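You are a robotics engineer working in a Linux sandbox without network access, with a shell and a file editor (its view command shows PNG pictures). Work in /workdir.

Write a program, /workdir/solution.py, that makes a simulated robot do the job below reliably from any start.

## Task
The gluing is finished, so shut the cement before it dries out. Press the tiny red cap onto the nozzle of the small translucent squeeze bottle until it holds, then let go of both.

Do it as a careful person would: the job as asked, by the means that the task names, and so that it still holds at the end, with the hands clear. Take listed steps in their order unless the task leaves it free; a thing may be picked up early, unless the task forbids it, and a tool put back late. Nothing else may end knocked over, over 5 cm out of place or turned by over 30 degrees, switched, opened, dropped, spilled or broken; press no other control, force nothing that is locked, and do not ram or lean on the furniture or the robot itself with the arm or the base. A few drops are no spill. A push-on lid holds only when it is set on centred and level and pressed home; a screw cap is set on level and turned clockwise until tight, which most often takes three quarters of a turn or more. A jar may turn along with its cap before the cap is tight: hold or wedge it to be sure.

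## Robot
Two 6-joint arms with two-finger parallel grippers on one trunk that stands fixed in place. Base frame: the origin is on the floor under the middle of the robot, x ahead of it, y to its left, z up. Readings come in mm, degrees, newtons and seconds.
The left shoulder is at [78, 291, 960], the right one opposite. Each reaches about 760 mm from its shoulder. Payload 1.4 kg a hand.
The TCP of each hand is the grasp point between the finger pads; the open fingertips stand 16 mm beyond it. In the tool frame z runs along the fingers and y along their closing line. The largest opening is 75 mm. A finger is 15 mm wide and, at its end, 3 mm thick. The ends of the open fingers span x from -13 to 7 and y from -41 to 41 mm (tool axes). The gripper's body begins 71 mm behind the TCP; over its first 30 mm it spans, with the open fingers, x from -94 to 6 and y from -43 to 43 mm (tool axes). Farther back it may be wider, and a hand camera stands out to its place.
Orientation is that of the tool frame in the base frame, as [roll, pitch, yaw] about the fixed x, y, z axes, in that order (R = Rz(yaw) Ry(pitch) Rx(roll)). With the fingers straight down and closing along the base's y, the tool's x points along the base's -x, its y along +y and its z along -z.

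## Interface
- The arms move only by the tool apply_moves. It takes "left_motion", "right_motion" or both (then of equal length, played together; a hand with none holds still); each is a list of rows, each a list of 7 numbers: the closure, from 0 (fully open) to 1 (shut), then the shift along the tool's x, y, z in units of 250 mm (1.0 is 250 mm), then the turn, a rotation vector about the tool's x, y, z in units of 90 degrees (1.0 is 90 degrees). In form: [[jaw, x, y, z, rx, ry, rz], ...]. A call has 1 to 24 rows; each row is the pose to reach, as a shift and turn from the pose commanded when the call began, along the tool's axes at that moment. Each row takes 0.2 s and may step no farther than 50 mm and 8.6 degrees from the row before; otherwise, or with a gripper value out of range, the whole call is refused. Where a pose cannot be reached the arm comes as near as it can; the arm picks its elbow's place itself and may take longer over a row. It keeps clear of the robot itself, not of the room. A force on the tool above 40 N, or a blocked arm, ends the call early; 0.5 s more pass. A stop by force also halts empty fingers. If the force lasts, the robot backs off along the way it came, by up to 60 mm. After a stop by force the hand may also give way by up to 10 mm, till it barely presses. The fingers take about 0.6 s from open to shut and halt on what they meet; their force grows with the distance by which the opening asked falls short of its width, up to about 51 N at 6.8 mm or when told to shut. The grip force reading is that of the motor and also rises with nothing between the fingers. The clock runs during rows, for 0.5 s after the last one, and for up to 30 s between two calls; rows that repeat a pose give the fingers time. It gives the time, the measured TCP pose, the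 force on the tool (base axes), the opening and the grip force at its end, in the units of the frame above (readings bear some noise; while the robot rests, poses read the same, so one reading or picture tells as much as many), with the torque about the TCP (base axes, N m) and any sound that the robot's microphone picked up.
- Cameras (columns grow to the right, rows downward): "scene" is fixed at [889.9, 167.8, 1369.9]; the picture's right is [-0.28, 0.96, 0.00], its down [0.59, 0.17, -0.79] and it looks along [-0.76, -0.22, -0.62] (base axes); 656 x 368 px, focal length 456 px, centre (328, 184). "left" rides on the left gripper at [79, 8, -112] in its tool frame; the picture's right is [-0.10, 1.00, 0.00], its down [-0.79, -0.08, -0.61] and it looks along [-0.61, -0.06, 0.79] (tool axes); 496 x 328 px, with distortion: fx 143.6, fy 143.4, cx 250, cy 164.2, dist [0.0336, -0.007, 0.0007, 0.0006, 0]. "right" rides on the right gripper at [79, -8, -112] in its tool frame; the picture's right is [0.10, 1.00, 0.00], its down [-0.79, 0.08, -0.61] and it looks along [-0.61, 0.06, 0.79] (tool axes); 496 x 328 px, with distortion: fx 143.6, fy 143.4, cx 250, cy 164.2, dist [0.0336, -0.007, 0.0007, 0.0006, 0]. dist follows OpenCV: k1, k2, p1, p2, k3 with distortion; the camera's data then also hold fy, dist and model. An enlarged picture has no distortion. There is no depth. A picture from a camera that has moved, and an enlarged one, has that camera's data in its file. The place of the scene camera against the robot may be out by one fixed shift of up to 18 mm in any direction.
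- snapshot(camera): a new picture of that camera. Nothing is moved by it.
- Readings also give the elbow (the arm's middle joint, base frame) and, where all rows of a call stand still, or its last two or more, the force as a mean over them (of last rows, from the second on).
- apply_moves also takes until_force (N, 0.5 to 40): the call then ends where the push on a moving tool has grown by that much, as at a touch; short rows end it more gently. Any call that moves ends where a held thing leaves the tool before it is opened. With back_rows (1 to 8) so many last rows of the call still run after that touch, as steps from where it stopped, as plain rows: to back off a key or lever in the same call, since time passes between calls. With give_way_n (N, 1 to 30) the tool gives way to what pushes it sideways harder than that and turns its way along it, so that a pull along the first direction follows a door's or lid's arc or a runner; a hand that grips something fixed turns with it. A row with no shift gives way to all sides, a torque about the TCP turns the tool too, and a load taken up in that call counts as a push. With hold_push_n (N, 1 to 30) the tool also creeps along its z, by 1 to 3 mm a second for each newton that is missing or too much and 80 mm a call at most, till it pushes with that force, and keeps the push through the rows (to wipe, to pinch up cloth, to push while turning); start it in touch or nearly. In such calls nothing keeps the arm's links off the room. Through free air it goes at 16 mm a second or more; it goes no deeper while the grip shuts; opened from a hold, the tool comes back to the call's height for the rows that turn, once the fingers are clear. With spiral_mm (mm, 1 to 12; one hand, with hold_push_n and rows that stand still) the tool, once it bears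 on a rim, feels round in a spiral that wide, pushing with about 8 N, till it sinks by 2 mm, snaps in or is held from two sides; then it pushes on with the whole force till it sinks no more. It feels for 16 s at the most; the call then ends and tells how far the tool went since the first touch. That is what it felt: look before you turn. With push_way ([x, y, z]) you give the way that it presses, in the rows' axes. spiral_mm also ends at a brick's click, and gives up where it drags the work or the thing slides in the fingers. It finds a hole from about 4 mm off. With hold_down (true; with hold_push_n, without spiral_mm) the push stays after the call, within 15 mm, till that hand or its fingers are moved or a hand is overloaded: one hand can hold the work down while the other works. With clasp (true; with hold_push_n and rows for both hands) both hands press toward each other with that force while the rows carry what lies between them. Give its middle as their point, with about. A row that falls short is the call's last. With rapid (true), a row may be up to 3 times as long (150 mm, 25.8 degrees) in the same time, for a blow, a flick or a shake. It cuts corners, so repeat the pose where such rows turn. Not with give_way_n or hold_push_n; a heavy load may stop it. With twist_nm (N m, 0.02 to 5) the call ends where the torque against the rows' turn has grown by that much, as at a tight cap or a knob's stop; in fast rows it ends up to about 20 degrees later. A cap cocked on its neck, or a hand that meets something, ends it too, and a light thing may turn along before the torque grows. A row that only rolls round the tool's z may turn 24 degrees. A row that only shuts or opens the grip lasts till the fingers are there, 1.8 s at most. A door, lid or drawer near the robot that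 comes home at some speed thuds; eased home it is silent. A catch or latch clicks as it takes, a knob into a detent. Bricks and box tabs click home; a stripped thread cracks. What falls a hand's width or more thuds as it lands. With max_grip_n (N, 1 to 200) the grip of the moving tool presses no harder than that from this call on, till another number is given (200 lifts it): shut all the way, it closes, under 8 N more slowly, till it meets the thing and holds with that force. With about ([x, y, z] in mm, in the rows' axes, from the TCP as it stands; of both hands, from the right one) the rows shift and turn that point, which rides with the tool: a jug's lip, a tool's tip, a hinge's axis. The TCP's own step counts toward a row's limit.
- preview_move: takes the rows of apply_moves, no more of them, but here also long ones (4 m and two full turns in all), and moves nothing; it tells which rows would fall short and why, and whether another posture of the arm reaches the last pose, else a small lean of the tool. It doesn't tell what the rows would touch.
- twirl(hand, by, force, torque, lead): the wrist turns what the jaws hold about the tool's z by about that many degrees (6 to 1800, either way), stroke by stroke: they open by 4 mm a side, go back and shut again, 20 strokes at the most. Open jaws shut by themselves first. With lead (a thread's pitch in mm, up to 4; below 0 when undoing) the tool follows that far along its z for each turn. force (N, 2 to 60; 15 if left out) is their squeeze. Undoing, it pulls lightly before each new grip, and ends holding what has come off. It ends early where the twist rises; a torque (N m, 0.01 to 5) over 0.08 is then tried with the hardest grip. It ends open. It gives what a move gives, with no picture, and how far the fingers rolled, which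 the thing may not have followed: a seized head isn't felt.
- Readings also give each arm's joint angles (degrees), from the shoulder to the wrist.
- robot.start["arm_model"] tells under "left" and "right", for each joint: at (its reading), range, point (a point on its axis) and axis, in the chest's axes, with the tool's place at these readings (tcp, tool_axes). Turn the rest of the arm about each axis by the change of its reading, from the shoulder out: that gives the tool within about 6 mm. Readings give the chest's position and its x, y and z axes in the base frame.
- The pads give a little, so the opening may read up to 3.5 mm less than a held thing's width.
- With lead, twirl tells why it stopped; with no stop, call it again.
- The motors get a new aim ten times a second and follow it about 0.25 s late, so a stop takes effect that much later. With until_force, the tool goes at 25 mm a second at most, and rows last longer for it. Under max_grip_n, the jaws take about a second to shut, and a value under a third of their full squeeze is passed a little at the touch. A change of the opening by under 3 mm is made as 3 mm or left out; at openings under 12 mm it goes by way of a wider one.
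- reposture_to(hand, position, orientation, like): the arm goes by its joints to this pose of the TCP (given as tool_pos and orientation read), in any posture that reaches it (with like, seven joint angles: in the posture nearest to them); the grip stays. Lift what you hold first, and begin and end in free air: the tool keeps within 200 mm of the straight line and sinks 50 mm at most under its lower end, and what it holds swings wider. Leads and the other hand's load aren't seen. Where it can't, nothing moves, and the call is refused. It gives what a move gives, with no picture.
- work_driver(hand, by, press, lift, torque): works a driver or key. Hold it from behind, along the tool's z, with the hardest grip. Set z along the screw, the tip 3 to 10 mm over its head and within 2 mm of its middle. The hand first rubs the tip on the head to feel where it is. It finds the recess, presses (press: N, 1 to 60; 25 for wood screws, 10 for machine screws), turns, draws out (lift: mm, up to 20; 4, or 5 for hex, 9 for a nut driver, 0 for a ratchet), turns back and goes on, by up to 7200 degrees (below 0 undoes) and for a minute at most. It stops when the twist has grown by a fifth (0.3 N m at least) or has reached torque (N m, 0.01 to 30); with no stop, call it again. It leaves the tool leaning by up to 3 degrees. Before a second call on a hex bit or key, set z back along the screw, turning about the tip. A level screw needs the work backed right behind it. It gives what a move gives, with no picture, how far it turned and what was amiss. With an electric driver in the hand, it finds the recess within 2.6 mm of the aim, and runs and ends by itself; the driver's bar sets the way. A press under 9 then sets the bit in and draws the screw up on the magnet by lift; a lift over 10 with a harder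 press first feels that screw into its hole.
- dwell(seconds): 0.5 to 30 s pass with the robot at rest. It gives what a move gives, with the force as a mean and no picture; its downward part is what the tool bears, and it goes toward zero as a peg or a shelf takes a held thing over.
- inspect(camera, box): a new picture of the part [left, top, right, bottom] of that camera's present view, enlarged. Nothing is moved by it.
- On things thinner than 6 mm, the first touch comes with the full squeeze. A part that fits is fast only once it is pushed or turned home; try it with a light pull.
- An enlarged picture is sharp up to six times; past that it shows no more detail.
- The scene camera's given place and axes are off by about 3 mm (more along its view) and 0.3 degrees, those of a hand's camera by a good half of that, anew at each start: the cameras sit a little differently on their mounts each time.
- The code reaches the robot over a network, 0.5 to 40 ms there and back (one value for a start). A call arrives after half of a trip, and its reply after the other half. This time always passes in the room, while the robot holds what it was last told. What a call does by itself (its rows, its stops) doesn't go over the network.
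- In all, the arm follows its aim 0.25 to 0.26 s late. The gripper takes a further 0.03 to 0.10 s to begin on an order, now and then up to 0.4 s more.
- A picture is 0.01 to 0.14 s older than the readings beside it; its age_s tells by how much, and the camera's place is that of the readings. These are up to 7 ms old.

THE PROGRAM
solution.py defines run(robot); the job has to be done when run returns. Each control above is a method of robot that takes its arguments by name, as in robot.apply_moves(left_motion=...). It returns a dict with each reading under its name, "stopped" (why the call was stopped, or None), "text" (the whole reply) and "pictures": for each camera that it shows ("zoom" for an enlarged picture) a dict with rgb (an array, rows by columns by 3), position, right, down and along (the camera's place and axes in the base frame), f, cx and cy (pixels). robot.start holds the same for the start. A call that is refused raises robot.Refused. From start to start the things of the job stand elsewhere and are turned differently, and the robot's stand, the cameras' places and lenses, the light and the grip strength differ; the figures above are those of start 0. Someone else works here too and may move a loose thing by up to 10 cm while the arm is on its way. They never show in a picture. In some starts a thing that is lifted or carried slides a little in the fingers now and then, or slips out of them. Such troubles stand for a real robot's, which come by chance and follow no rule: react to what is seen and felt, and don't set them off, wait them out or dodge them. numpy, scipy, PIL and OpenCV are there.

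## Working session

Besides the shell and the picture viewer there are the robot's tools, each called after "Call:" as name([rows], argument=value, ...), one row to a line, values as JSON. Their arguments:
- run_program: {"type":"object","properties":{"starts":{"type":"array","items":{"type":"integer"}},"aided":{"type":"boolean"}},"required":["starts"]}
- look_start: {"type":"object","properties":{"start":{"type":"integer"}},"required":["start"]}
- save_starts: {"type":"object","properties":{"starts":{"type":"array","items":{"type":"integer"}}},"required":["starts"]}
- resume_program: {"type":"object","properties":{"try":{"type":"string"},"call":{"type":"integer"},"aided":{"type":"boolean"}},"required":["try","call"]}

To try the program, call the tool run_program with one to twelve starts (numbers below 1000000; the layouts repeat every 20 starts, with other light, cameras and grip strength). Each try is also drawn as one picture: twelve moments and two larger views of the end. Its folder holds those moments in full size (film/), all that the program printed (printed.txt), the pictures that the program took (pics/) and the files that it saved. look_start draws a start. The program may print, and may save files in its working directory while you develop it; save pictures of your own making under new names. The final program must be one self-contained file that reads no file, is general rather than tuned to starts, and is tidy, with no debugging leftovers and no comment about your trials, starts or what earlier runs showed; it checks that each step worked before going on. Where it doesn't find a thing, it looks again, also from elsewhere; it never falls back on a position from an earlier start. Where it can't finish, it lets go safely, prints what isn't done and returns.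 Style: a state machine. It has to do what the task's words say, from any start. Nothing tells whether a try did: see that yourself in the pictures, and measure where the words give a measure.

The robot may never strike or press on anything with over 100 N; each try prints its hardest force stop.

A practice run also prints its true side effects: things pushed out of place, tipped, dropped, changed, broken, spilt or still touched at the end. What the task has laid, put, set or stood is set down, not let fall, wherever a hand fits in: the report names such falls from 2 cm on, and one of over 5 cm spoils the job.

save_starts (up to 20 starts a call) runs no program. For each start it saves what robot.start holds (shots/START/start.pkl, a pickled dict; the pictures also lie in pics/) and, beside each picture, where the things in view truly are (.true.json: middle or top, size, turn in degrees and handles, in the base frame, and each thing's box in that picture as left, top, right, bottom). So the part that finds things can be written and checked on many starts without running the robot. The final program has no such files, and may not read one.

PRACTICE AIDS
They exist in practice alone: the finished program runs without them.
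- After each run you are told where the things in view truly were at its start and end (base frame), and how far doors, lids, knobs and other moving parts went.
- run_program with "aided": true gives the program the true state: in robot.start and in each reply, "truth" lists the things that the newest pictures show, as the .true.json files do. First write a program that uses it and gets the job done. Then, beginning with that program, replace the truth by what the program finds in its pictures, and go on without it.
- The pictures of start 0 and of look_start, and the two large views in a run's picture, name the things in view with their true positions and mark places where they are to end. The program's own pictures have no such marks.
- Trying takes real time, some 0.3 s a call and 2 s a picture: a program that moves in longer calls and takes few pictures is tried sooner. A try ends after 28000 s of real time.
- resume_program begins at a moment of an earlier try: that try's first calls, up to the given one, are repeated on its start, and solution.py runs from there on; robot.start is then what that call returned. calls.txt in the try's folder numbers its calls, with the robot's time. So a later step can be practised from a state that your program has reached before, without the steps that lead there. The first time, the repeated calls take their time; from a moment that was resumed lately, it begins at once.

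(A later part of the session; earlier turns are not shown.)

```bash
cd /workdir; cat dev/core.py
```

```text
import itertools

import cv2
import numpy as np
from scipy.ndimage import gaussian_filter1d
from scipy.spatial.transform import Rotation

UP = np.array([0.0, 0.0, 1.0])
TABLE_Z = 750.0
TRAVEL_Z = TABLE_Z + 140
WORK_AREA = np.array([500.0, 0.0, TABLE_Z])
GRIP_FORCE, HOVER, SEAT_DEPTH = 25.0, 5.0, 4.8
MOST_SETBACKS = 14

# Profiles of the two round things: (radius, height) in mm, from the foot up.
CAP = np.array([[0, 0], [4.6, 0], [4.6, 1.8], [4.0, 3.2], [3.38, 11.3], [2.62, 12.4], [0, 12.4]])
BOTTLE = np.array([[0, 0], [19.5, 0], [20.9, 1.2], [20.9, 44.5], [18.1, 52.2], [14.2, 56.1], [8.5, 59.5],
                   [9.5, 59.51], [9.5, 66.0], [8.3, 66.05], [3.5, 72.4], [2.4, 82.6], [0, 82.6]])
CAP_HEIGHT, BOTTLE_HEIGHT, COLLAR_FOOT = CAP[-1, 1], BOTTLE[-1, 1], 59.5

# The arm: joint stiffness (N m / rad), and a detour (degrees) that brings every joint in from one side.
STIFFNESS = np.array([80.0, 80.0, 80.0, 10.0, 10.0, 10.0])
DETOUR = np.array([0.8, -2.5, 2.5, -3.0, 1.5, 1.5])
TRAIL = np.array([0.23, -0.6, 0.55, -0.4, 0.35, 0.35])
LEAST_BEND = 27.0

# The hand in the tool's axes: the outline of an open finger, the fingertip's leading corner, and
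# balls (x, y, z, radius) that cover the nearly shut fingers, the body, the camera's strut and the camera.
OPENING = 75.0
FINGER = np.array([[0, 48.0, 0], [6.5, 40.2, 13.7], [6.6, 37.5, 14], [-3.2, 37.65, 16.4], [-22, 38.45, 1]])
CORNER = np.array([6.5, 0, 14])
HAND = np.array([[x, side * y, z, radius] for side in (1, -1) for x, y, z, radius in (
    (1, 13, 9, 7), (-6, 15, -4, 13), (-12, 20, -24, 19), (-20, 24, -48, 27), (-18, 28, -85, 28), (-68, 28, -85, 30),
    (-44, 0, -130, 36), (5, 4, -122, 12), (30, 4, -122, 12), (55, 4, -122, 12), (88, 8, -120, 22))])


class Setback(Exception):
    """A step didn't work out."""


def unit(v):
    v = np.asarray(v, float)
    return v / np.linalg.norm(v, axis=-1, keepdims=True)


def turn(rotvec):
    return Rotation.from_rotvec(rotvec).as_matrix()


def turn_between(a, b):
    """The smallest rotation that takes direction a to direction b."""
    c = np.cross(a, b)
    s = np.linalg.norm(c)
    return turn(c / s * np.arctan2(s, np.dot(a, b))) if s > 1e-9 else np.eye(3)


def angle_between(a, b):
    return np.degrees(np.arccos(np.clip(np.dot(unit(a), unit(b)), -1, 1)))


def eased(rows):
    """Shares of a way, one for each of at least so many rows, that gather and lose speed gently."""
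    return list((1 - np.cos(np.linspace(0, np.pi, int(rows) + 2)[1:])) / 2)


def heading_vector(heading):
    return np.array([np.cos(np.radians(heading)), np.sin(np.radians(heading)), 0.0])


def hand_axes(heading, lean):
    """Tool axes with a level closing line and the fingers leaning from straight down toward heading."""
    return turn(UP * np.radians(heading)) @ turn([0, -np.radians(lean), 0]) @ np.diag([-1.0, 1.0, -1.0])


class View:
    """One picture with its camera's geometry."""

    def __init__(self, picture, position, axes):
        self.rgb = picture["rgb"].astype(np.float32)
        self.position, self.axes = np.array(position, float), axes
        self.f = np.array([picture["f"], picture.get("fy", picture["f"])])
        self.centre = np.array([picture["cx"], picture["cy"]]) - 0.5
        self.dist = picture.get("dist")
        self.size = np.array(self.rgb.shape[1::-1])

    def project(self, points):
        d = (np.asarray(points, float) - self.position) @ self.axes.T
        depth = np.maximum(d[..., 2], 1.0)
        x, y = d[..., 0] / depth, d[..., 1] / depth
        if self.dist is not None:
            k1, k2, p1, p2, k3 = self.dist
            r2 = np.minimum(x * x + y * y, 5.0)
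            k = 1 + r2 * (k1 + r2 * (k2 + r2 * k3))
            x, y = x * k + 2 * p1 * x * y + p2 * (r2 + 2 * x * x), y * k + p1 * (r2 + 2 * y * y) + 2 * p2 * x * y
        return np.stack([x, y], -1) * self.f + self.centre

    def ray(self, pixel):
        xy = (np.asarray(pixel, float) - self.centre) / self.f
        if self.dist is not None:
            xy = cv2.undistortPoints(xy.reshape(-1, 1, 2), np.eye(3), np.array(self.dist, float)).reshape(xy.shape)
        return unit(np.concatenate([xy, np.ones(xy.shape[:-1] + (1,))], -1) @ self.axes)

    def depth(self, points):
        return (np.asarray(points, float) - self.position) @ self.axes[2]

    def scale(self, point):
        """Pixels per mm at that point."""
        return self.f[0] / self.depth(point)

    def at_depth(self, pixel, point):
        """The place seen at pixel that lies as deep in the view as point."""
        ray = self.ray(pixel)
        return self.position + ray * self.depth(point) / (ray @ self.axes[2])

    def at_height(self, pixel, z):
        ray = self.ray(pixel)
        return self.position + ray * ((z - self.position[2]) / np.minimum(ray[..., 2:], -1e-3))

    def shows(self, pixels, margin=0):
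        return ((pixels >= margin) & (pixels <= self.size - 1 - margin)).all(-1)

    def redness(self):
        return np.log((self.rgb[..., 0] + 10) / (self.rgb[..., 1] + 10))

    def blueness(self):
        return np.log((self.rgb[..., 2] + 15) / (self.rgb[..., 0] + 15))

    def brightness(self):
        return np.log(self.rgb[..., :2].mean(-1) + 10)


def sample(image, pixels):
    flat = pixels.reshape(-1, pixels.shape[-2], 2).astype(np.float32)
    values = cv2.remap(image, flat[..., 0], flat[..., 1], cv2.INTER_LINEAR, borderMode=cv2.BORDER_REPLICATE)
    return values.reshape(pixels.shape[:-1] + image.shape[2:])


class Camera:
    """The scene camera, or the one that rides on an arm."""

    def __init__(self, robot, name, arm=None):
        self.robot, self.name, self.arm = robot, name, arm
        self.first = robot.start["pictures"][name]
        self.position = np.array(self.first["position"], float)
        self.axes = np.array([self.first[k] for k in ("right", "down", "along")], float)
        if arm:
            p, R = arm.pose()
            self.position, self.axes = R.T @ (self.position - p), self.axes @ R

    def view(self, picture):
        if self.arm is None:
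            return View(picture, self.position, self.axes)
        p, R = self.arm.pose()
        return View(picture, p + R @ self.position, self.axes @ R.T)

    def look(self):
        self.last = self.view(self.robot.snapshot(camera=self.name)["pictures"][self.name])
        keepview(self.last)  #D
        return self.last

    def zoom(self, point, span):
        """An enlarged view, about span mm high, around point; None if the camera doesn't face it."""
        whole = self.view(self.first)
        pixel = whole.project(point)
        if whole.depth(point) < 20 or not whole.shows(pixel, -8):
            return None
        height = span * whole.f[0] * np.linalg.norm(point - whole.position) / whole.depth(point) ** 2
        box = np.round(whole.size * np.clip(height / whole.size[1], 1 / 8, 1)).astype(int)
        corner = np.clip(np.round(pixel - box / 2).astype(int), 0, whole.size - box)
        reply = self.robot.inspect(camera=self.name, box=[int(v) for v in (*corner, *(corner + box))])
        self.last = self.view(reply["pictures"]["zoom"])
        keepview(self.last)  #D
        return self.last


def outline(profile, foot, axis, eye, step):
    """Silhouette of a round body as seen from eye: points, their normals and their heights."""
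    to_eye = eye - foot
    eye_z = to_eye @ axis
    eye_r = max(np.linalg.norm(to_eye - eye_z * axis), 1e-6)
    ex = (to_eye - eye_z * axis) / eye_r
    ey = np.cross(axis, ex)
    edges = np.diff(profile, axis=0)
    slope = np.arctan2(-edges[:, 0], edges[:, 1])
    rows = []
    for i, edge in enumerate(edges):
        if abs(np.cos(slope[i])) > 1e-3:
            n = max(1, int(np.linalg.norm(edge) / step))
            r, z = (profile[i] + ((np.arange(n) + 0.5) / n)[:, None] * edge).T
            cosine = (r + np.tan(slope[i]) * (z - eye_z)) / eye_r
            for side in (1, -1):
                rows.append(np.c_[r, z, side * np.arccos(np.clip(cosine, -1, 1)), np.full(n, slope[i])][abs(cosine) < 1])
        if i + 1 < len(edges) and slope[i + 1] > slope[i]:
            r, z = profile[i + 1]
            n = max(8, int(2 * np.pi * r / step))
            phi = ((np.arange(n) + 0.5) / n * 2 - 1) * np.pi
            tilt = np.arctan((eye_r * np.cos(phi) - r) / (z - eye_z + 1e-9))
            rows.append(np.c_[np.full(n, r), np.full(n, z), phi, tilt][(tilt > slope[i]) & (tilt < slope[i + 1])])
    r, z, phi, tilt = np.vstack(rows).T
    outward = np.cos(phi)[:, None] * ex + np.sin(phi)[:, None] * ey
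    points = foot + r[:, None] * outward + z[:, None] * axis
    normals = np.cos(tilt)[:, None] * outward + np.sin(tilt)[:, None] * axis
    reach = 2.2 * profile[:, 0].max() + 0.5 * profile[-1, 1]
    along = np.linspace(-reach, reach, 61)[None, :, None] * unit(points - eye)[:, None]
    probe = (points + normals * 0.01 * profile[:, 0].max() - foot)[:, None] + along
    probe_z = probe @ axis
    probe_r = np.sqrt(np.maximum((probe ** 2).sum(-1) - probe_z ** 2, 0))
    free = ~(probe_r < np.interp(probe_z, profile[1:-1, 1], profile[1:-1, 0], left=0, right=0)).any(1)
    return points[free], normals[free], z[free]


class Body:
    """Pose of a round body, with the share of its silhouette that a picture confirmed."""

    def __init__(self, profile, foot, axis=UP, match=0.0):
        self.profile, self.foot, self.axis, self.match = profile, np.array(foot, float), unit(axis), match

    @property
    def top(self):
        return self.foot + self.axis * self.profile[-1, 1]

    @property
    def middle(self):
        return (self.foot + self.top) / 2

    def moved(self, shift, rotation=np.eye(3)):
        return Body(self.profile, rotation @ self.foot + shift, rotation @ self.axis, self.match)

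    def shifted(self, view, pixels, match):
        """The body moved across the view by so many pixels."""
        shift = view.at_depth(view.project(self.middle) + pixels, self.middle) - self.middle
        return Body(self.profile, self.foot + shift, self.axis, match)

    def outline(self, view, spacing=2.0):
        points, normals, heights = outline(self.profile, self.foot, self.axis, view.position,
                                           spacing / view.scale(self.middle))
        return points, normals, heights, view.project(points), unit((normals @ view.axes.T)[:, :2])


def fit_silhouette(view, body, edge_strength, floor, widths, tilt_sd=0.1, range_sd=10.0, keep=None, pin=None):
    """Moves body till its silhouette lies on the picture's edges, searching widths (pixels) in turn."""
    start = body
    for width in widths:
        points, normals, heights, pixels, across = body.outline(view)
        use = view.shows(pixels, 3) & (True if keep is None else keep(points, heights))
        if use.sum() < 12:
            return Body(body.profile, body.foot, body.axis)
        points, normals, heights, pixels, across = (a[use] for a in (points, normals, heights, pixels, across))
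        steps = np.arange(-width - 3, width + 3.01, 0.5)
        strength = edge_strength(pixels[:, None] + steps[None, :, None] * across[:, None], heights)[:, 4:-4]
        steps = steps[4:-4]
        best = (strength * (1 - 0.3 * (steps / (width + 1)) ** 2))[:, 1:-1].argmax(1) + 1
        before, peak, after = (strength[np.arange(len(best)), best + k] for k in (-1, 0, 1))
        offset = steps[best] + 0.25 * np.clip((before - after) / np.minimum(before - 2 * peak + after, -1e-9), -1, 1)
        gain = view.scale(points) / np.linalg.norm((normals @ view.axes.T)[:, :2], axis=1)
        pivot = body.middle
        rows = np.c_[normals, np.cross(points - pivot, normals)] * gain[:, None]
        sight = unit(pivot - view.position)
        prior = np.vstack([np.r_[sight, 0, 0, 0] / range_sd, np.c_[np.zeros((3, 3)), np.eye(3)] / tilt_sd])
        wanted = np.r_[(start.middle - pivot) @ sight / range_sd, np.cross(body.axis, start.axis) / tilt_sd]
        if pin is not None:
            ways = np.cross(view.ray(pin), view.axes[:2])
            firm = 4 * view.scale(body.top)
            prior = np.vstack([prior, np.c_[ways, np.cross(body.top - pivot, ways)] * firm])
            wanted = np.r_[wanted, ways @ (view.position - body.top) * firm]
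        found, change = peak > floor, np.zeros(6)
        for spread in (0.6 * width, 0.3 * width, 0.2 * width):
            weight = found / (1 + ((offset - rows @ change) / max(spread, 0.5)) ** 2) ** 2
            change = np.linalg.solve(rows.T @ (rows * weight[:, None]) + prior.T @ prior + 1e-3 * np.eye(6),
                                     rows.T @ (weight * offset) + prior.T @ wanted)
        match = np.mean(found & (abs(offset - rows @ change) < 1.2))
        axis = turn(change[3:]) @ body.axis
        body = Body(body.profile, pivot + change[:3] - axis * body.profile[-1, 1] / 2, axis, match)
    return body


def fit_cap(view, cap, widths=(8, 5, 3, 2, 2), shaded=False, **options):
    """Fits the cap's silhouette. Between the fingers it is shaded, and there its hue tells more than its colour."""
    colour, hue, bright = view.rgb[..., 0] - view.rgb[..., 1], view.redness(), view.brightness()
    full = max(np.percentile(sample(colour, view.project(cap.outline(view)[0] * 0.6 + cap.middle * 0.4)), 90), 20)

    def edge_strength(pixels, heights):
        slopes = [gaussian_filter1d(sample(a, pixels), 2.0, axis=1, order=1) for a in (colour / full, hue, bright)]
        heights = heights[:, None] * shaded
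        return np.where(heights < 3, -slopes[0], -slopes[1]) + np.where(heights > 11.5, abs(slopes[2]), 0)

    return fit_silhouette(view, cap, edge_strength, 0.03, widths, **options)


def fit_bottle(view, bottle, reach=(3, 2.5, 1.5, 1, 0.7), **options):
    """Fits the bottle's silhouette, searching so many mm in turn. Its edge shows as a change of shade or of tint."""
    blue, bright = view.blueness(), view.brightness()

    def edge_strength(pixels, heights):
        tint = gaussian_filter1d(sample(blue, pixels), 2.0, axis=1, order=1)
        shade = gaussian_filter1d(sample(bright, pixels), 1.6, axis=1, order=1)
        return np.hypot(shade, 3 * np.minimum(tint, 0))

    widths = np.maximum(np.array(reach) * view.scale(bottle.middle), 2)
    return fit_silhouette(view, bottle, edge_strength, 0.006, widths, **options)


def bore_contrast(view, tip, axis):
    """For each pixel, how much darker a nozzle's bore there is than its rim: at the least, and in the mean."""
    first = unit(np.cross(axis, [1.0, 0.3, 0.1]))
    spread = np.c_[view.project(tip + first), view.project(tip + np.cross(axis, first))] - view.project(tip)[:, None]
    half = int(np.ceil(2.6 * np.linalg.norm(spread, axis=1).max())) + 1
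    fine = (np.arange((2 * half + 1) * 4) + 0.5) / 4 - half - 0.5
    face = np.stack(np.meshgrid(fine, fine), -1) @ np.linalg.pinv(spread).T
    radius, angle = np.linalg.norm(face, axis=-1), np.arctan2(face[..., 1], face[..., 0])
    bright = view.brightness()

    def mean_over(mask):
        kernel = cv2.resize(mask.astype(np.float32), (2 * half + 1,) * 2, interpolation=cv2.INTER_AREA)
        return cv2.filter2D(bright, -1, kernel / max(kernel.sum(), 1e-6))

    bore = mean_over(radius < 1.25)
    rim = [mean_over((radius > 1.6) & (radius < 2.3) & (np.cos(angle - k * np.pi / 3) > 0.866)) for k in range(6)]
    return np.min(rim, 0) - bore, np.mean(rim, 0) - bore


def find_bore(view, tip, axis, within):
    """The pixel of the nozzle's bore, no farther than within mm from where tip shows, and its contrast."""
    least, mean = bore_contrast(view, tip, axis)
    grid = np.stack(np.meshgrid(*map(np.arange, view.size)), -1)
    near = np.linalg.norm(grid - view.project(tip), axis=-1) < within * view.scale(tip)
    score = np.where(near & view.shows(grid, 4), least + mean, -1.0)
    peak = np.array(np.unravel_index(score.argmax(), score.shape))[::-1]
    close = np.linalg.norm(grid - peak, axis=-1) < 1.2 * view.scale(tip) + 1
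    weight = np.maximum(mean - 0.7 * mean[peak[1], peak[0]], 0) * close + 1e-9 * close
    return (grid * weight[..., None]).sum((0, 1)) / weight.sum(), score.max() / 2


def spot_bottles(view, around, within, step):
    """Places on the table where a bluish body of the bottle's shape stands, the best first."""
    ticks = np.arange(-within, within + 0.1, step)
    feet = around + np.stack(np.meshgrid(ticks, ticks, [0]), -1)[:, :, 0]
    near = unit((view.position - feet) * [1, 1, 0])
    across = np.cross(UP, near)
    blur = max(0.6, 1.2 * view.scale(around))
    blue = cv2.GaussianBlur(view.blueness(), (0, 0), blur)
    bright = cv2.GaussianBlur(view.brightness(), (0, 0), blur)

    def at(image, ahead, aside, up):
        return sample(image, view.project(feet + ahead * near + aside * across + up * UP))

    pairs = [((0, 16 * s, z), (0, 26 * s, z)) for s in (1, -1) for z in (6, 18, 30, 42)]
    pairs += [((15 * c, 15 * s, 2), (27 * c, 27 * s, 0)) for c, s in ((1, 0), (0.7, 0.7), (0.7, -0.7))]
    rim = np.mean([np.clip((at(blue, *a) - at(blue, *b)) / 0.06, -1, 1) for a, b in pairs], 0)
    collar = np.clip((at(bright, 0, 0, 67) - at(bright, 15, 0, 20)) / 0.2, -1, 1)
    score = np.where(view.shows(view.project(feet + 30 * UP)) & (view.depth(feet) > 50), 0.75 * rim + 0.25 * collar, -1)
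    score = cv2.GaussianBlur(score, (0, 0), 2.0 / step)
    peaks = (score == cv2.dilate(score, np.ones((int(15 / step) * 2 + 1,) * 2))) & (score > 0.3)
    order = np.argsort(-score[peaks])
    return list(zip(feet[peaks][order], score[peaks][order]))


def shift_grid(reach, step):
    ticks = np.arange(-reach, reach + 0.1, step)
    return np.stack(np.meshgrid(ticks, ticks), -1).reshape(-1, 1, 2)


def spot_outline(view, body, within, doubts=(0,)):
    """The body shifted across the view, by up to within mm, to where the picture's edges best run along its outline.

    Each of the doubts is tried as a share of its range and as a roll about the line of sight."""
    scale, tensor = view.scale(body.middle), 0
    for channel in (view.brightness(), 2 * view.blueness()):
        down, right = np.gradient(cv2.GaussianBlur(channel, (0, 0), max(0.8, 0.4 * scale)) * scale)
        tensor = tensor + np.stack([right ** 2 - down ** 2, 2 * right * down, right ** 2 + down ** 2], -1)
    tensor = cv2.GaussianBlur(tensor, (0, 0), 0.6 * scale)
    direction = tensor[..., :2] / (tensor[..., 2:] + 0.012 ** 2)
    shifts = shift_grid(within * scale, min(1, within / 15) * scale)
    sight, spots = body.middle - view.position, []
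    for farther, roll in itertools.product(doubts, doubts):
        axis = turn(unit(sight) * roll) @ body.axis
        trial = Body(body.profile, body.middle + farther * sight - axis * body.profile[-1, 1] / 2, axis)
        pixels, across = trial.outline(view, 2.5 * scale)[3:]
        wanted = np.c_[across[:, 0] ** 2 - across[:, 1] ** 2, 2 * across.prod(1)]
        shown = view.shows(pixels + shifts)
        score = ((sample(direction, pixels + shifts) * wanted).sum(-1) * shown).sum(1)
        score /= np.maximum(shown.sum(1), max(view.shows(pixels).sum(), 20))
        spots.append(trial.shifted(view, shifts[score.argmax(), 0], score.max()))
    return max(spots, key=lambda spot: spot.match)


def spot_cap(view, cap, within, keep=None):
    """The cap shifted across the view, by up to within mm, to where its outline best encloses red."""
    points, _, heights, pixels, across = cap.outline(view, spacing=3.0)
    use = slice(None) if keep is None else keep(points, heights)
    scale = view.scale(cap.middle)
    red = cv2.GaussianBlur(view.redness(), (0, 0), 0.8)
    shifts = shift_grid(within * scale, 1.0)
    step = max(1.2, 0.35 * scale) * across[use]
    inner, outer = (sample(red, pixels[use] + shifts + s * step) for s in (-1, 1))
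    score = (np.clip((inner - outer) / 0.5, 0, 1) * (inner > 0.4) - np.clip((outer - 0.45) / 0.3, 0, 1)).mean(1)
    return cap.shifted(view, shifts[score.argmax(), 0], score.max())


def spot_fingers(view, p, R):
    """How far the open fingertips truly show from where they should, in the tool's axes; None if unclear."""
    bright = cv2.GaussianBlur(view.brightness(), (0, 0), 0.8)
    share = np.linspace(0.05, 0.95, 10)[:, None, None]
    edge = (FINGER[:-1] + share * np.diff(FINGER, axis=0)).transpose(1, 0, 2)
    shifts = shift_grid(7 * view.scale(p), 0.15 * view.scale(p))
    rows, moved = [], []
    for mirror in (1, -1):
        pixels = view.project(p + (edge * [1, mirror, 1]) @ R.T)
        across = np.repeat(unit((pixels[:, -1] - pixels[:, 0]) @ [[0, mirror], [-mirror, 0]]), len(share), axis=0)
        inner, outer = (sample(bright, pixels.reshape(-1, 2) + shifts + s * across) for s in (-1.2, 1.2))
        score = np.tanh((outer - inner) / 0.6).mean(1)
        if score.max() < 0.2:
            return None
        tip = p + R @ (CORNER + [0, mirror * OPENING / 2, 0])
        rows.append((view.project(tip + R.T) - view.project(tip)).T)
        moved.append(np.average(shifts[:, 0], axis=0, weights=np.maximum(score - 0.85 * score.max(), 0)))
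    offset, misfit = np.linalg.lstsq(np.vstack(rows), np.concatenate(moved), rcond=None)[:2]
    return offset if misfit[0] < view.scale(p) ** 2 and np.linalg.norm(offset) < 8 else None


class Arm:
    """One arm: its kinematics, the pose last commanded and the latest readings."""

    def __init__(self, robot, side):
        self.robot, self.side, self.reply = robot, side, robot.start
        model = robot.start["arm_model"][side]
        self.joints = [i for i, axis in enumerate(model["axis"]) if np.linalg.norm(axis) > 0.5]
        chest, chest_axes = np.array(robot.start["chest position"]), np.array(robot.start["chest axes"])
        self.home = np.array(model["at"])[self.joints]
        self.limits = np.array(model["range"])[self.joints]
        self.points = np.array(model["point"])[self.joints] @ chest_axes + chest
        self.axes = unit(np.array(model["axis"])[self.joints] @ chest_axes)
        self.tcp = np.array(model["tcp"]) @ chest_axes + chest
        self.tool = Rotation.from_matrix((np.array(model["tool_axes"]) @ chest_axes).T).as_matrix()
        self.aim, self.gap, self.heard, self.sags = self.home.copy(), OPENING, [], []
        self.camera = Camera(robot, side, self)

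    def reading(self, name):
        return np.array(self.reply[f"{self.side}_{name}"], float)

    def pose(self):
        return self.reading("tool_pos"), Rotation.from_euler("xyz", self.reading("orientation"), degrees=True).as_matrix()

    def angles(self):
        read = self.reading("joint angles")[self.joints]
        solved = self.solve(*self.pose(), read, margin=-5)
        return read if solved is None else solved

    def chain(self, q):
        """Tool position and axes, joint points and joint axes at the angles q."""
        R, t, points, axes = np.eye(3), np.zeros(3), [], []
        for point, axis, step in zip(self.points, self.axes, turn(self.axes * np.radians(q - self.home)[:, None])):
            points.append(R @ point + t)
            axes.append(R @ axis)
            R, t = R @ step, t + R @ (point - step @ point)
        return R @ self.tcp + t, R @ self.tool, np.array(points), np.array(axes)

    def solve(self, p, R, seed=None, margin=2.0):
        """Joint angles for a tool pose, or None if it is out of reach."""
        q = np.array(self.aim if seed is None else seed, float)
        for _ in range(40):
            at, axes, points, joint_axes = self.chain(q)
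            error = np.r_[p - at, 200 * Rotation.from_matrix(R @ axes.T).as_rotvec()]
            if np.linalg.norm(error) < 0.03:
                return q
            J = np.vstack([np.cross(joint_axes, at - points).T, 200 * joint_axes.T])
            step = np.degrees(np.linalg.solve(J.T @ J + 20 * np.eye(6), J.T @ error))
            new = np.clip(q + step * min(1, 20 / abs(step).max()), self.limits[:, 0] + margin, self.limits[:, 1] - margin)
            if abs(new - q).max() < 1e-3:
                break
            q = new
        return None

    def bearing(self, point):
        return np.degrees(np.arctan2(*(point - self.points[0])[1::-1]))

    def balls(self, q):
        """Centres and radii of balls that cover the arm and its hand at the angles q."""
        p, R, points, _ = self.chain(q)
        links = np.vstack([np.linspace(a, b, 6) for a, b in zip(points[1:-1], points[2:])])
        return np.vstack([links, p + HAND[:, :3] @ R.T]), np.r_[np.full(len(links), 45.0), HAND[:, 3]]

    def play(self, path, **options):
        """Runs through a list of joint angles, one row each."""
        for first in range(0, len(path), 24):
            part = path[first:first + 24]
            p0, R0 = self.chain(self.aim)[:2]
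            rows = []
            for q in part:
                p, R = self.chain(q)[:2]
                rotation = Rotation.from_matrix(R0.T @ R).as_rotvec(degrees=True)
                rows.append([float(v) for v in (1 - self.gap / OPENING, *(R0.T @ (p - p0) / 250), *(rotation / 90))])
            self.reply = self.robot.apply_moves(**{self.side + "_motion": rows}, **options)
            self.aim = np.array(part[-1])
            self.heard += [line for line in self.reply["text"].splitlines() if line.startswith("heard")]
            log(st(self), snd(self.reply), self.reply["stopped"] or "")  #D
            if self.reply["stopped"] or "out of reach" in self.reply["text"]:
                self.aim = self.angles()
                raise Setback(f"the {self.side} arm stopped short")

    def rows_for(self, path):
        """How many rows it takes to go along a path of joint angles without setting the soft arm swinging."""
        poses = [self.chain(q)[:2] for q in path]
        steps = [max(np.linalg.norm(b[0] - a[0]) / 40, Rotation.from_matrix(a[1].T @ b[1]).magnitude() / 0.12)
                 for a, b in zip(poses, poses[1:])]
        return max(*steps, abs(np.diff(path, axis=0)).max() / 4.5) * len(steps) * np.pi / 2

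    def ramp(self, q, pace=1.0):
        """Rows that go straight by the joints to the angles q."""
        rows = self.rows_for(np.linspace(self.aim, q, 9)) / pace
        return [self.aim + share * (q - self.aim) for share in eased(rows)]

    def need(self, p, R, seed=None):
        q = self.solve(p, R, seed)
        if q is None:
            raise Setback(f"a pose is out of the {self.side} arm's reach")
        return q

    def move(self, q):
        self.sags = []
        for stop in np.linspace(self.aim, q, len(self.ramp(q)) // 20 + 2)[1:]:
            self.play(self.ramp(stop) + [stop] * 2)

    def glide(self, p, R):
        """Moves the tool along a straight line."""
        p0, R0 = self.chain(self.aim)[:2]
        spin = Rotation.from_matrix(R @ R0.T).as_rotvec()

        def path(shares):
            angles = [self.aim]
            for share in shares:
                angles.append(self.need(p0 + share * (p - p0), turn(share * spin) @ R0, angles[-1]))
            return angles

        self.sags = []
        self.play(path(eased(1.3 * self.rows_for(path(np.linspace(0.1, 1, 10)))) + [1, 1])[1:])

    def rise(self, z):
        """Lifts the tool to that height, drawing it in where the arm is too short to go straight up."""
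        p, R = self.chain(self.aim)[:2]
        inward = -heading_vector(self.bearing(p))
        goals = (p + (z - p[2]) * (UP + slant * inward) for slant in (0, 0.1, 0.2, 0.35, 0.5))
        if p[2] < z - 1:
            self.glide(next((goal for goal in goals if self.reaches(goal, R) is not None), p + (z - p[2]) * UP), R)

    def reaches(self, p, R):
        """Joint angles for a pose that leaves every joint some play, else None."""
        seed = np.array([self.bearing(p), 55, 60, 40, 90, 0])
        q = self.solve(p, R, seed, margin=5.0)
        return q if q is not None and q[2] > LEAST_BEND else None

    def settle(self, p, R):
        """Comes to rest at a pose with every joint arriving from the same side, allowing for the sag seen there."""
        p = p + (np.mean(self.sags[-4:], axis=0) if self.sags else 0)
        q = self.need(p, R)
        near = q - TRAIL
        self.play(self.ramp(near + DETOUR, 0.5) + [near + DETOUR * k for k in (1, 0.7, 0.4, 0.15, 0, 0)] + [q, q])
        self.sags.append(p - self.pose()[0])

    def grip(self, gap, force=200):
        self.gap = gap
        self.play([self.aim] * 2, max_grip_n=force)
```

```bash
cd /workdir; cat dev/job.py
```

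```text
def red_patches(view, place):
    """Middles of the red patches that have about the cap's size; place tells where a pixel's thing is."""
    red = (cv2.GaussianBlur(view.redness(), (0, 0), 0.7) > 0.45).astype(np.uint8)
    _, _, stats, centres = cv2.connectedComponentsWithStats(red)
    middles = [place(centre) for centre in centres[1:]]
    return [p for p, area in zip(middles, stats[1:, 4]) if 12 < area / view.scale(p) ** 2 < 260]


def measure_cap(camera, guess, within):
    """The cap that stands within so many mm of guess, from an enlarged picture; None if there is none."""
    view = camera.zoom(guess.middle, 2 * within + 20)
    if view is None:
        return None
    middles = red_patches(view, lambda pixel: view.at_depth(pixel, guess.middle))
    for middle in sorted(middles, key=lambda p: np.linalg.norm(p - guess.middle))[:3]:
        cap = fit_cap(view, guess.moved(middle - guess.middle), range_sd=20, tilt_sd=0.07)
        log("   cap", camera.name, bd(cap))  #D
        if cap.match > 0.65 and abs(view.depth(cap.middle) / view.depth(middle) - 1) < 0.2:
            return cap
    return None


def pinned_to_bore(view, bottle, **options):
    """The bottle fitted again with its tip on the nozzle's dark bore, if that shows."""
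    bore, contrast = find_bore(view, bottle.top, bottle.axis, 1.8)
    log("      bore", contrast, (bore - view.project(bottle.top)) / view.scale(bottle.top))  #D
    return fit_bottle(view, bottle, (1, 0.7), pin=bore, **options) if contrast > 0.12 else bottle


def measure_bottle(camera, guess, within):
    """The bottle within so many mm of guess, from an enlarged picture; None if there is none."""
    view = camera.zoom(guess.middle + 4 * UP, 2 * within + 90)
    if view is None:
        return None
    spot = spot_outline(view, guess, within, (-0.07, 0, 0.07))
    bottle = fit_bottle(view, spot, range_sd=15)
    log("   bottle", camera.name, spot.match, bd(bottle))  #D
    if spot.match < 0.45 or bottle.match < 0.55 or angle_between(bottle.axis, UP) > 12:
        return None
    return pinned_to_bore(view, bottle)


def track_bottle(view, bottle):
    """The bottle in a close view of its head, where it may have shifted a little; None if it is gone."""
    spot = spot_outline(view, bottle, 8)
    bottle = fit_bottle(view, spot, (1.2, 0.8, 0.5), tilt_sd=0.001, range_sd=0.05)
    log("   track", spot.match, bd(bottle))  #D
    return pinned_to_bore(view, bottle, tilt_sd=0.001, range_sd=0.05) if spot.match > 0.4 else None


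def seated(bottle):
    """The cap as it sits on that bottle."""
    return Body(CAP, bottle.top - SEAT_DEPTH * bottle.axis, bottle.axis)


def on_table(body, eye=None):
    """The body stood upright on the table: straight below where it was seen, or along the sight from eye."""
    foot = body.foot if eye is None else eye + (body.foot - eye) * (TABLE_Z - eye[2]) / (body.foot[2] - eye[2])
    return Body(body.profile, [foot[0], foot[1], TABLE_Z], UP, body.match)


def room_from_bottle(bottle, centres, radii):
    """The least distance between some balls and the bottle."""
    off = centres - bottle.foot
    r, z = np.hypot(off[:, 0], off[:, 1]), off[:, 2]
    return min((np.hypot(np.maximum(r - radius, 0), np.maximum(z - height, 0)) - radii).min()
               for radius, height in ((21, 54), (10, 70), (4, BOTTLE_HEIGHT)))


def grasp_point(cap, R):
    """Where the TCP has to be for the fingertips to take the cap just above its flare."""
    return cap.foot + 3.8 * cap.axis - 0.7 * unit(R[:, 2] * [1, 1, 0]) - R @ CORNER


class Job:
    """The states of the job. Each does one step, checks it and returns the next state, or raises a Setback."""

    def __init__(self, robot):
        self.scene = Camera(robot, "scene")
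        self.arms = [Arm(robot, "right"), Arm(robot, "left")]
        self.worker, self.watcher = self.arms
        self.cap = self.bottle = None       # where they stand
        self.held = None                    # the cap in the worker's tool axes
        self.seen = self.watched = None     # the bottle as the worker's and the watcher's camera place it
        self.hover = None                   # the worker's joint angles over the nozzle, while the cap is down on it
        self.regrasp = False
        self.calibrated, self.plans, self.watches = set(), 0, 0

    # Finding the things.

    def park(self, arm):
        q = arm.need(arm.points[0] + [200, 0, 80], hand_axes(0, 0), arm.home)
        if abs(q - arm.aim).max() > 1:
            arm.rise(TRAVEL_Z)
            arm.move(q)

    def overlook(self, arm, point):
        """Turns the hand's camera on a point of the table from some way off."""
        heading = arm.bearing(point)
        distance = np.clip(np.linalg.norm((point - arm.points[0])[:2]) - 170, 230, 480)
        p = arm.points[0] * [1, 1, 0] + distance * heading_vector(heading) + (TRAVEL_Z + 20) * UP
        arm.rise(TRAVEL_Z)
        arm.move(arm.need(p, hand_axes(heading, 20)))

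    def lookouts(self):
        """Cameras to search with, each brought into place when its turn comes."""
        yield self.scene
        for arm in self.arms:
            self.park(arm)
        yield self.scene
        for arm, side in zip(self.arms, (-1, 1)):
            for ahead, aside in ((80, 50), (-80, -50), (150, -100), (0, 180)):
                self.overlook(arm, WORK_AREA + [ahead, side * aside, 0])
                yield arm.camera
            self.park(arm)

    def find_bottle(self, camera):
        view = camera.look()
        for foot, _ in spot_bottles(view, WORK_AREA, 350, 4)[:3]:
            bottle = measure_bottle(camera, Body(BOTTLE, foot), 25)
            if bottle:
                return on_table(bottle, view.position if camera is self.scene else None)
        return None

    def find_cap(self, camera):
        view = camera.look()
        middles = red_patches(view, lambda pixel: view.at_height(pixel, TABLE_Z + 6))
        middles = [p for p in middles if abs(p - WORK_AREA).max() < 350]
        for middle in sorted(middles, key=lambda p: np.linalg.norm(p - WORK_AREA))[:5]:
            cap = measure_cap(camera, Body(CAP, middle - 6 * UP), 15)
            if cap:
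                return on_table(cap, view.position if camera is self.scene else None)
        return None

    def survey(self):
        for camera in self.lookouts():
            self.bottle = self.bottle or self.find_bottle(camera)
            self.cap = self.cap or self.find_cap(camera)
            log("survey", bd(self.cap), bd(self.bottle))  #D
            if self.cap and self.bottle:
                return self.carry if self.held else self.plan
        print("The", "cap" if self.bottle else "bottle", "can't be found.")
        return self.give_up

    def check_bottle(self):
        """Makes sure that nobody has moved the bottle."""
        bottle = self.find_bottle(self.scene)
        if bottle and np.linalg.norm(bottle.foot - self.bottle.foot) > 25:
            raise Setback("the bottle has been moved")

    # Picking up the cap.

    def plan(self):
        """Chooses an arm and a grasp that clear the bottle, and reach both the cap and the nozzle with ease."""
        options, easy_bend = [], 48 + 6 * self.plans
        for index, arm in enumerate(self.arms):
            for lean in (22, 28, 34, 38, 42, 46, 49, 52):
                over_nozzle = arm.reaches(self.bottle.top + 35 * UP, hand_axes(arm.bearing(self.bottle.foot), lean))
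                for swing in range(-70, 71, 10) if over_nozzle is not None else ():
                    heading = arm.bearing(self.cap.foot) + swing
                    R = hand_axes(heading, lean)
                    p = grasp_point(self.cap, R)
                    sight = np.linspace(p + R @ arm.camera.position, self.cap.middle, 30)
                    room = min(room_from_bottle(self.bottle, p + HAND[:, :3] @ R.T, HAND[:, 3]),
                               2.5 * room_from_bottle(self.bottle, sight, 3))
                    over_cap = arm.reaches(p + 30 * UP, R) if room > -3 else None
                    if over_cap is not None:
                        strain = sum(max(easy_bend - q[2], 0) for q in (over_cap, over_nozzle)) / 4
                        cost = abs(lean - 35) / 5 + abs(swing) / 12 + 2 * index + strain + max(22 - room, 0) ** 2 / 30
                        options.append((cost, index, heading, lean, swing, room, over_cap[2], over_nozzle[2]))
        self.plans += 1
        if not options:
            print("No grasp reaches both the cap and the nozzle.")
            return self.give_up
        log("plan", np.array(min(options)))  #D
        _, index, self.heading, self.lean = min(options)[:4]
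        self.worker, self.watcher = self.arms[index], self.arms[1 - index]
        return self.approach

    def calibrate(self, arm):
        """Finds where the hand's camera truly sits, from where the open fingertips show in it."""
        p, R = arm.pose()
        offset = spot_fingers(arm.camera.zoom(p + R @ CORNER, 75), p, R)
        log("fingers", offset)  #D
        if offset is not None:
            arm.camera.position = arm.camera.position - offset
            self.calibrated.add(arm.side)

    def sight_cap(self, cap, within):
        cap = measure_cap(self.worker.camera, cap, within)
        if cap is None:
            raise Setback("the cap isn't where it was")
        return cap

    def approach(self):
        arm = self.worker
        self.watcher.gap, arm.gap = 0, OPENING
        self.park(self.watcher)
        self.overlook(arm, self.cap.foot)
        if arm.side not in self.calibrated:
            self.calibrate(arm)
        arm.gap = 22
        R = hand_axes(self.heading, self.lean)
        p = grasp_point(self.cap, R)
        arm.move(arm.need(p + (TRAVEL_Z - p[2]) * (UP - 0.3 * heading_vector(arm.bearing(p))), R))
        cap = self.sight_cap(self.cap, 35)
        if np.linalg.norm((cap.foot - self.cap.foot)[:2]) > 40:
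            raise Setback("the cap has been moved")
        self.check_bottle()
        self.cap = Body(CAP, cap.foot)
        return self.grasp

    def grasp(self):
        arm, R = self.worker, hand_axes(self.heading, self.lean)
        arm.glide(grasp_point(self.cap, R) + 40 * UP, R)
        cap = self.sight_cap(self.cap, 20)
        R = turn_between(R[:, 1], unit(R[:, 1] - cap.axis * (cap.axis @ R[:, 1]))) @ R
        for attempt in range(9):
            arm.settle(grasp_point(cap, R) + (0 if attempt else 14) * cap.axis, R)
            cap = self.sight_cap(cap, 12)
            p, R_now = arm.pose()
            error = (grasp_point(cap, R_now) - p) @ np.c_[heading_vector(self.heading), R_now[:, 1], UP]
            log("grasp", error, arm.sags[-1])  #D
            if (abs(error) < np.array([1.8, 1.3, 0.9]) * (1 + 0.1 * attempt)).all():
                break
        else:
            raise Setback("the fingers don't come to rest round the cap")
        self.cap, self.held = cap, cap.moved(-R_now.T @ p, R_now.T)
        arm.grip(0, GRIP_FORCE)
        arm.rise(p[2] + 25)
        self.check_hold()
        return self.carry

    def holding(self):
        return self.held is not None and self.worker.reading("finger_gap") > 4

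    def held_cap(self):
        return self.held.moved(*self.worker.pose())

    def check_hold(self, view=None):
        """Measures how the cap sits in the fingers now, since it may have slid."""
        if not self.holding():
            raise Setback("the cap isn't in the fingers")
        p, R = self.worker.pose()
        view = view or self.worker.camera.zoom(self.held_cap().middle, 45)
        cap = fit_cap(view, spot_cap(view, self.held_cap(), 7), (6, 4, 3, 2, 2), shaded=True, tilt_sd=0.07, range_sd=0.3)
        held = cap.moved(-R.T @ p, R.T)
        log("hold", held.foot, held.foot - self.held.foot, angle_between(held.axis, self.held.axis), bd(cap))  #D
        if cap.match < 0.4:
            self.regrasp = True
            raise Setback("it is unclear how the cap sits in the fingers")
        self.held = held

    # Bringing it over the nozzle.

    def pose_for(self, cap, heading, most_tilt):
        """The hand's pose that holds the cap like that, or tilted by up to most_tilt degrees if the reach needs it."""
        R = hand_axes(heading, self.lean)
        R = turn_between(R @ self.held.axis, cap.axis) @ R
        for tilt in range(most_tilt + 1):
            leaning = turn(-R[:, 1] * np.radians(tilt)) @ R
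            if self.worker.reaches(cap.foot - leaning @ self.held.foot, leaning) is not None:
                log("pose tilt", tilt, "lean", np.degrees(np.arccos(-leaning[2, 2])))  #D
                return cap.foot - leaning @ self.held.foot, leaning
        self.regrasp = True
        raise Setback("the cap sits too crooked in the fingers to reach there")

    def capping_pose(self, bottle, height, most_tilt):
        cap = Body(CAP, bottle.top + height * bottle.axis, bottle.axis)
        return self.pose_for(cap, self.worker.bearing(self.bottle.foot), most_tilt)

    def sight_bottle(self, guess, within):
        self.seen = measure_bottle(self.worker.camera, guess, within)
        if self.seen is None:
            self.bottle = None
            raise Setback("the bottle isn't where it was")

    def carry(self):
        arm = self.worker
        self.park(self.watcher)
        arm.rise(TRAVEL_Z)
        p, R = self.capping_pose(self.bottle, 25, 12)
        arm.move(arm.need(p + (TRAVEL_Z + 10 - p[2]) * (UP - 0.5 * heading_vector(arm.bearing(p))), R))
        self.check_hold()
        self.sight_bottle(self.bottle, 45)
        arm.glide(*self.capping_pose(self.seen, 26, 12))
        self.sight_bottle(self.seen, 15)
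        self.bottle = on_table(self.seen)
        return self.watch

    def viewpoints(self):
        """Joint angles from which the other hand's camera sees the nozzle from the side, the best first."""
        arm, sign = self.watcher, 1 if self.watcher.side == "left" else -1
        centres, radii = self.worker.balls(self.worker.aim)
        for elevation, stereo in ((23, 85), (23, 100), (23, 70), (17, 85), (30, 85), (17, 100), (17, 70), (23, 56),
                                  (30, 105), (30, 65), (17, 56)):
            azimuth = self.worker.bearing(self.bottle.foot) + 180 - sign * stereo
            eye = self.bottle.top + 215 * unit(heading_vector(azimuth) + np.tan(np.radians(elevation)) * UP)
            for askew, lean in ((38, 32), (38, 45), (28, 58), (50, 32), (-38, 32), (-38, 45)):
                R = hand_axes(azimuth + 180 + sign * askew, lean)
                q = arm.reaches(eye - R @ arm.camera.position, R)
                if q is None:
                    continue
                way = [arm.balls(step) for step in np.linspace(arm.aim, q, 16)]
                apart = min((np.linalg.norm(c[:, None] - centres, axis=-1) - r[:, None] - radii).min() for c, r in way)
                room = min(room_from_bottle(self.bottle, *balls) for balls in way)
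                log("viewpoint", elevation, stereo, askew, lean, apart, room, q)  #D
                if apart > 25 and room > 30:
                    log("VIEW", elevation, stereo, askew, lean, apart, room)  #D
                    yield q
                    break

    def watch(self):
        """Brings the other hand's camera to where the nozzle shows against a ground that isn't red."""
        self.watches += 1
        for q in itertools.islice(self.viewpoints(), (self.watches - 1) % 3, None):
            self.watcher.move(q)
            self.watched = measure_bottle(self.watcher.camera, self.bottle, 40)
            if self.watched:
                view = self.watcher.camera.last
                across = unit(np.cross(UP, self.watched.top - view.position))
                around = [self.watched.top + x * across + z * UP for x in range(-9, 10, 2) for z in range(-6, 15, 2)]
                if np.mean(sample(view.redness(), view.project(around)) > 0.45) < 0.03:
                    return self.align
        raise Setback("the other hand gets no clear view of the nozzle")

    def offset(self):
        """From the nozzle's tip to the cap's mouth, as the two hands' cameras see it together."""
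        views = [arm.camera.zoom(bottle.top - 6 * UP, 58)
                 for arm, bottle in ((self.worker, self.seen), (self.watcher, self.watched))]
        bottles = [view and track_bottle(view, bottle) for view, bottle in zip(views, (self.seen, self.watched))]
        if not all(bottles):
            raise Setback("the nozzle is lost from sight")
        self.seen, self.watched = bottles
        self.check_hold(views[0])

        def flare(points, heights):
            return heights < 7

        guess = self.held_cap().moved(-self.seen.top).moved(self.watched.top, turn_between(self.seen.axis, self.watched.axis))
        spot = spot_cap(views[1], guess, 7, flare)
        from_side = fit_cap(views[1], spot, (2, 2), tilt_sd=0.03, range_sd=0.1, keep=flare)
        log("   side", spot.match, bd(from_side))  #D
        if from_side.match < 0.3:
            raise Setback("the cap doesn't show from the side")
        rows, values = [], []
        for view, bottle, cap in zip(views, bottles, (self.held_cap(), from_side)):
            level = turn_between(bottle.axis, UP)
            sight = level @ unit(cap.foot - view.position)
            across = unit(np.cross(UP, sight))
            rows += [across, 0.3 * np.cross(sight, across)]
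            values += list(rows[-2:] @ level @ (view.at_depth(view.project(cap.foot), bottle.top) - bottle.top))
        offset = np.linalg.lstsq(np.array(rows), np.array(values), rcond=None)[0]
        log("   offset", offset, "misfit", (np.array(rows) @ offset - values) / [1, .3, 1, .3])  #D
        return offset

    def levers(self):
        """How the cap's mouth moves (mm) for a degree of each joint."""
        p, R, points, axes = self.worker.chain(self.worker.angles())
        return np.radians(np.cross(axes, p + R @ self.held.foot - points))

    def align(self):
        """Brings the cap, upright, to where the shoulder joint alone will lower it onto the nozzle."""
        arm = self.worker
        p, R = self.capping_pose(self.seen, 13, 3)
        arm.settle(p, R)
        self.sight_bottle(self.seen, 15)
        for attempt in range(14):
            offset = self.offset()
            slope = self.levers()[1] / self.levers()[1, 2] - UP
            inward = -0.5 * heading_vector(arm.bearing(p))
            error = (offset - inward - (offset[2] + 1) * slope)[:2]
            tilt = angle_between(self.held_cap().axis, self.seen.axis)
            log("align", offset, error, tilt, arm.sags[-1])  #D
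            self.height = offset[2]
            if np.linalg.norm(error) < 0.8 + 0.06 * attempt and 2 < self.height < 8.5 and tilt < 3 + 0.25 * attempt:
                return self.insert
            mouth = self.held_cap().foot - offset + inward + (HOVER + 1) * slope + HOVER * UP
            if tilt > 2:
                R = self.capping_pose(self.seen, HOVER, 3)[1]
            arm.settle(mouth - R @ self.held.foot, R)
        raise Setback("the cap doesn't come to rest over the nozzle")

    # Pressing it on.

    def snapped(self):
        return any("snap" in sound for sound in self.worker.heard)

    def swing_shoulder(self, start, degrees):
        """Turns the shoulder joint alone, to so many degrees below the angles start."""
        goal = start + degrees * np.eye(6)[1]
        self.worker.play([*np.linspace(self.worker.aim, goal, 13)[1:], goal, goal])

    def insert(self):
        arm = self.worker
        arm.heard.clear()
        self.hover = arm.aim
        lag = arm.angles()[1] - arm.aim[1]
        self.swing_shoulder(self.hover, 1.2 + lag + (self.height + SEAT_DEPTH) / -self.levers()[1, 2])
        offset = self.offset()
        log("insert", offset)  #D
        if not self.snapped() and (offset[2] > -2.5 or np.linalg.norm(offset[:2]) > 2):
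            raise Setback("the cap didn't slide onto the nozzle")
        return self.press

    def press(self):
        """Leans on the cap harder and harder till it snaps. Each joint gives what a straight push takes."""
        arm = self.worker
        rest, force = arm.aim, 0
        per_newton = np.degrees(np.degrees(self.levers()) @ -UP / 1000 / STIFFNESS)
        start = arm.pose()[0]  #D
        while force < 24 and not self.snapped():
            arm.play([rest + per_newton * (force + step) for step in (0.6, 1.2, 1.8, 2.4, 3, 3, 3)])
            force += 3
            log("press", force, arm.pose()[0] - start)  #D
        arm.play([*np.linspace(arm.aim, rest, 4 + force * 2 // 3), rest])
        print("snap" if self.snapped() else "NOSNAP", force, end=" ")  #D
        if not self.snapped():
            raise Setback("the cap didn't snap on")
        return self.release

    def withdraw(self):
        """Takes the cap off the nozzle again. If the bottle comes along, the cap holds after all."""
        arm, down, hover, self.hover = self.worker, self.worker.aim, self.hover, None
        self.swing_shoulder(hover, -2.0)
        bottle = measure_bottle(self.watcher.camera, self.watched, 25)
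        if bottle is None:
            raise Setback("the bottle isn't where it was")
        if bottle.top[2] > self.watched.top[2] + 5:
            self.swing_shoulder(down, 0)
            return self.release
        self.watched = bottle
        return self.align

    def release(self):
        arm = self.worker
        arm.play([arm.angles()] * 2)
        arm.grip(40)
        self.held = self.hover = None
        arm.rise(arm.pose()[0][2] + 40)
        return self.verify

    def verify(self):
        """Looks whether the cap has stayed down on the nozzle, then takes the hands clear."""
        for arm, guess in ((self.watcher, self.watched), (self.worker, self.seen)):
            bottle = measure_bottle(arm.camera, guess, 20)
            cap = bottle and measure_cap(arm.camera, seated(bottle), 10)
            if cap:
                view, home = arm.camera.last, seated(bottle).foot
                off = np.linalg.norm(view.project(cap.foot) - view.project(home)) / view.scale(home)
                log("verify", off, view.at_depth(view.project(cap.foot), home) - home)  #D
                if off < 2.5:
                    self.park(self.watcher)
                    self.park(self.worker)
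                    print("The cap is on the bottle.")
                    return None
        self.worker.heard.clear()
        raise Setback("the cap doesn't show on the nozzle")

    # Getting over a setback.

    def recover(self):
        """Goes on from wherever things are now."""
        arm = self.worker
        if self.snapped():
            return self.release
        if not self.holding():
            if arm.gap < 22:
                arm.grip(22)
            self.cap = self.bottle = self.held = self.hover = None
            self.regrasp = False
            arm.rise(TRAVEL_Z)
            return self.survey
        if self.hover is not None:
            return self.withdraw
        if self.regrasp:
            self.put_down()
            return self.recover
        return self.carry if self.bottle else self.survey

    def put_down(self):
        """Stands the cap where it was picked up."""
        arm = self.worker
        self.park(self.watcher)
        arm.rise(TRAVEL_Z)
        p, R = self.pose_for(self.cap, self.heading, 18)
        arm.move(arm.need(p + (TRAVEL_Z - p[2]) * (UP - 0.3 * heading_vector(arm.bearing(p))), R))
        arm.glide(p + 30 * UP, R)
        arm.settle(p + 8 * UP, R)
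        arm.settle(p + UP, R)
        arm.grip(22)
        self.held = None
        arm.rise(TRAVEL_Z)

    def give_up(self):
        if self.holding() and self.hover is None:
            self.put_down()
        self.worker.grip(40)
        self.park(self.watcher)
        self.park(self.worker)
        print("Not done: the cap isn't pressed onto the bottle.")
        return None


def run(robot):
    job = Job(robot)
    state, setbacks = job.survey, 0
    while state:
        log("STATE", state.__name__)  #D
        try:
            state = state()
        except (Setback, robot.Refused) as setback:
            log("SETBACK", setback)  #D
            print(f"Setback in {state.__name__}: {setback}.")
            setbacks += 1
            if setbacks > MOST_SETBACKS + 2:
                print("Not done: the cap isn't pressed onto the bottle, and the arms can't be brought clear.")
                return
            state = job.recover if setbacks <= MOST_SETBACKS else job.give_up
```

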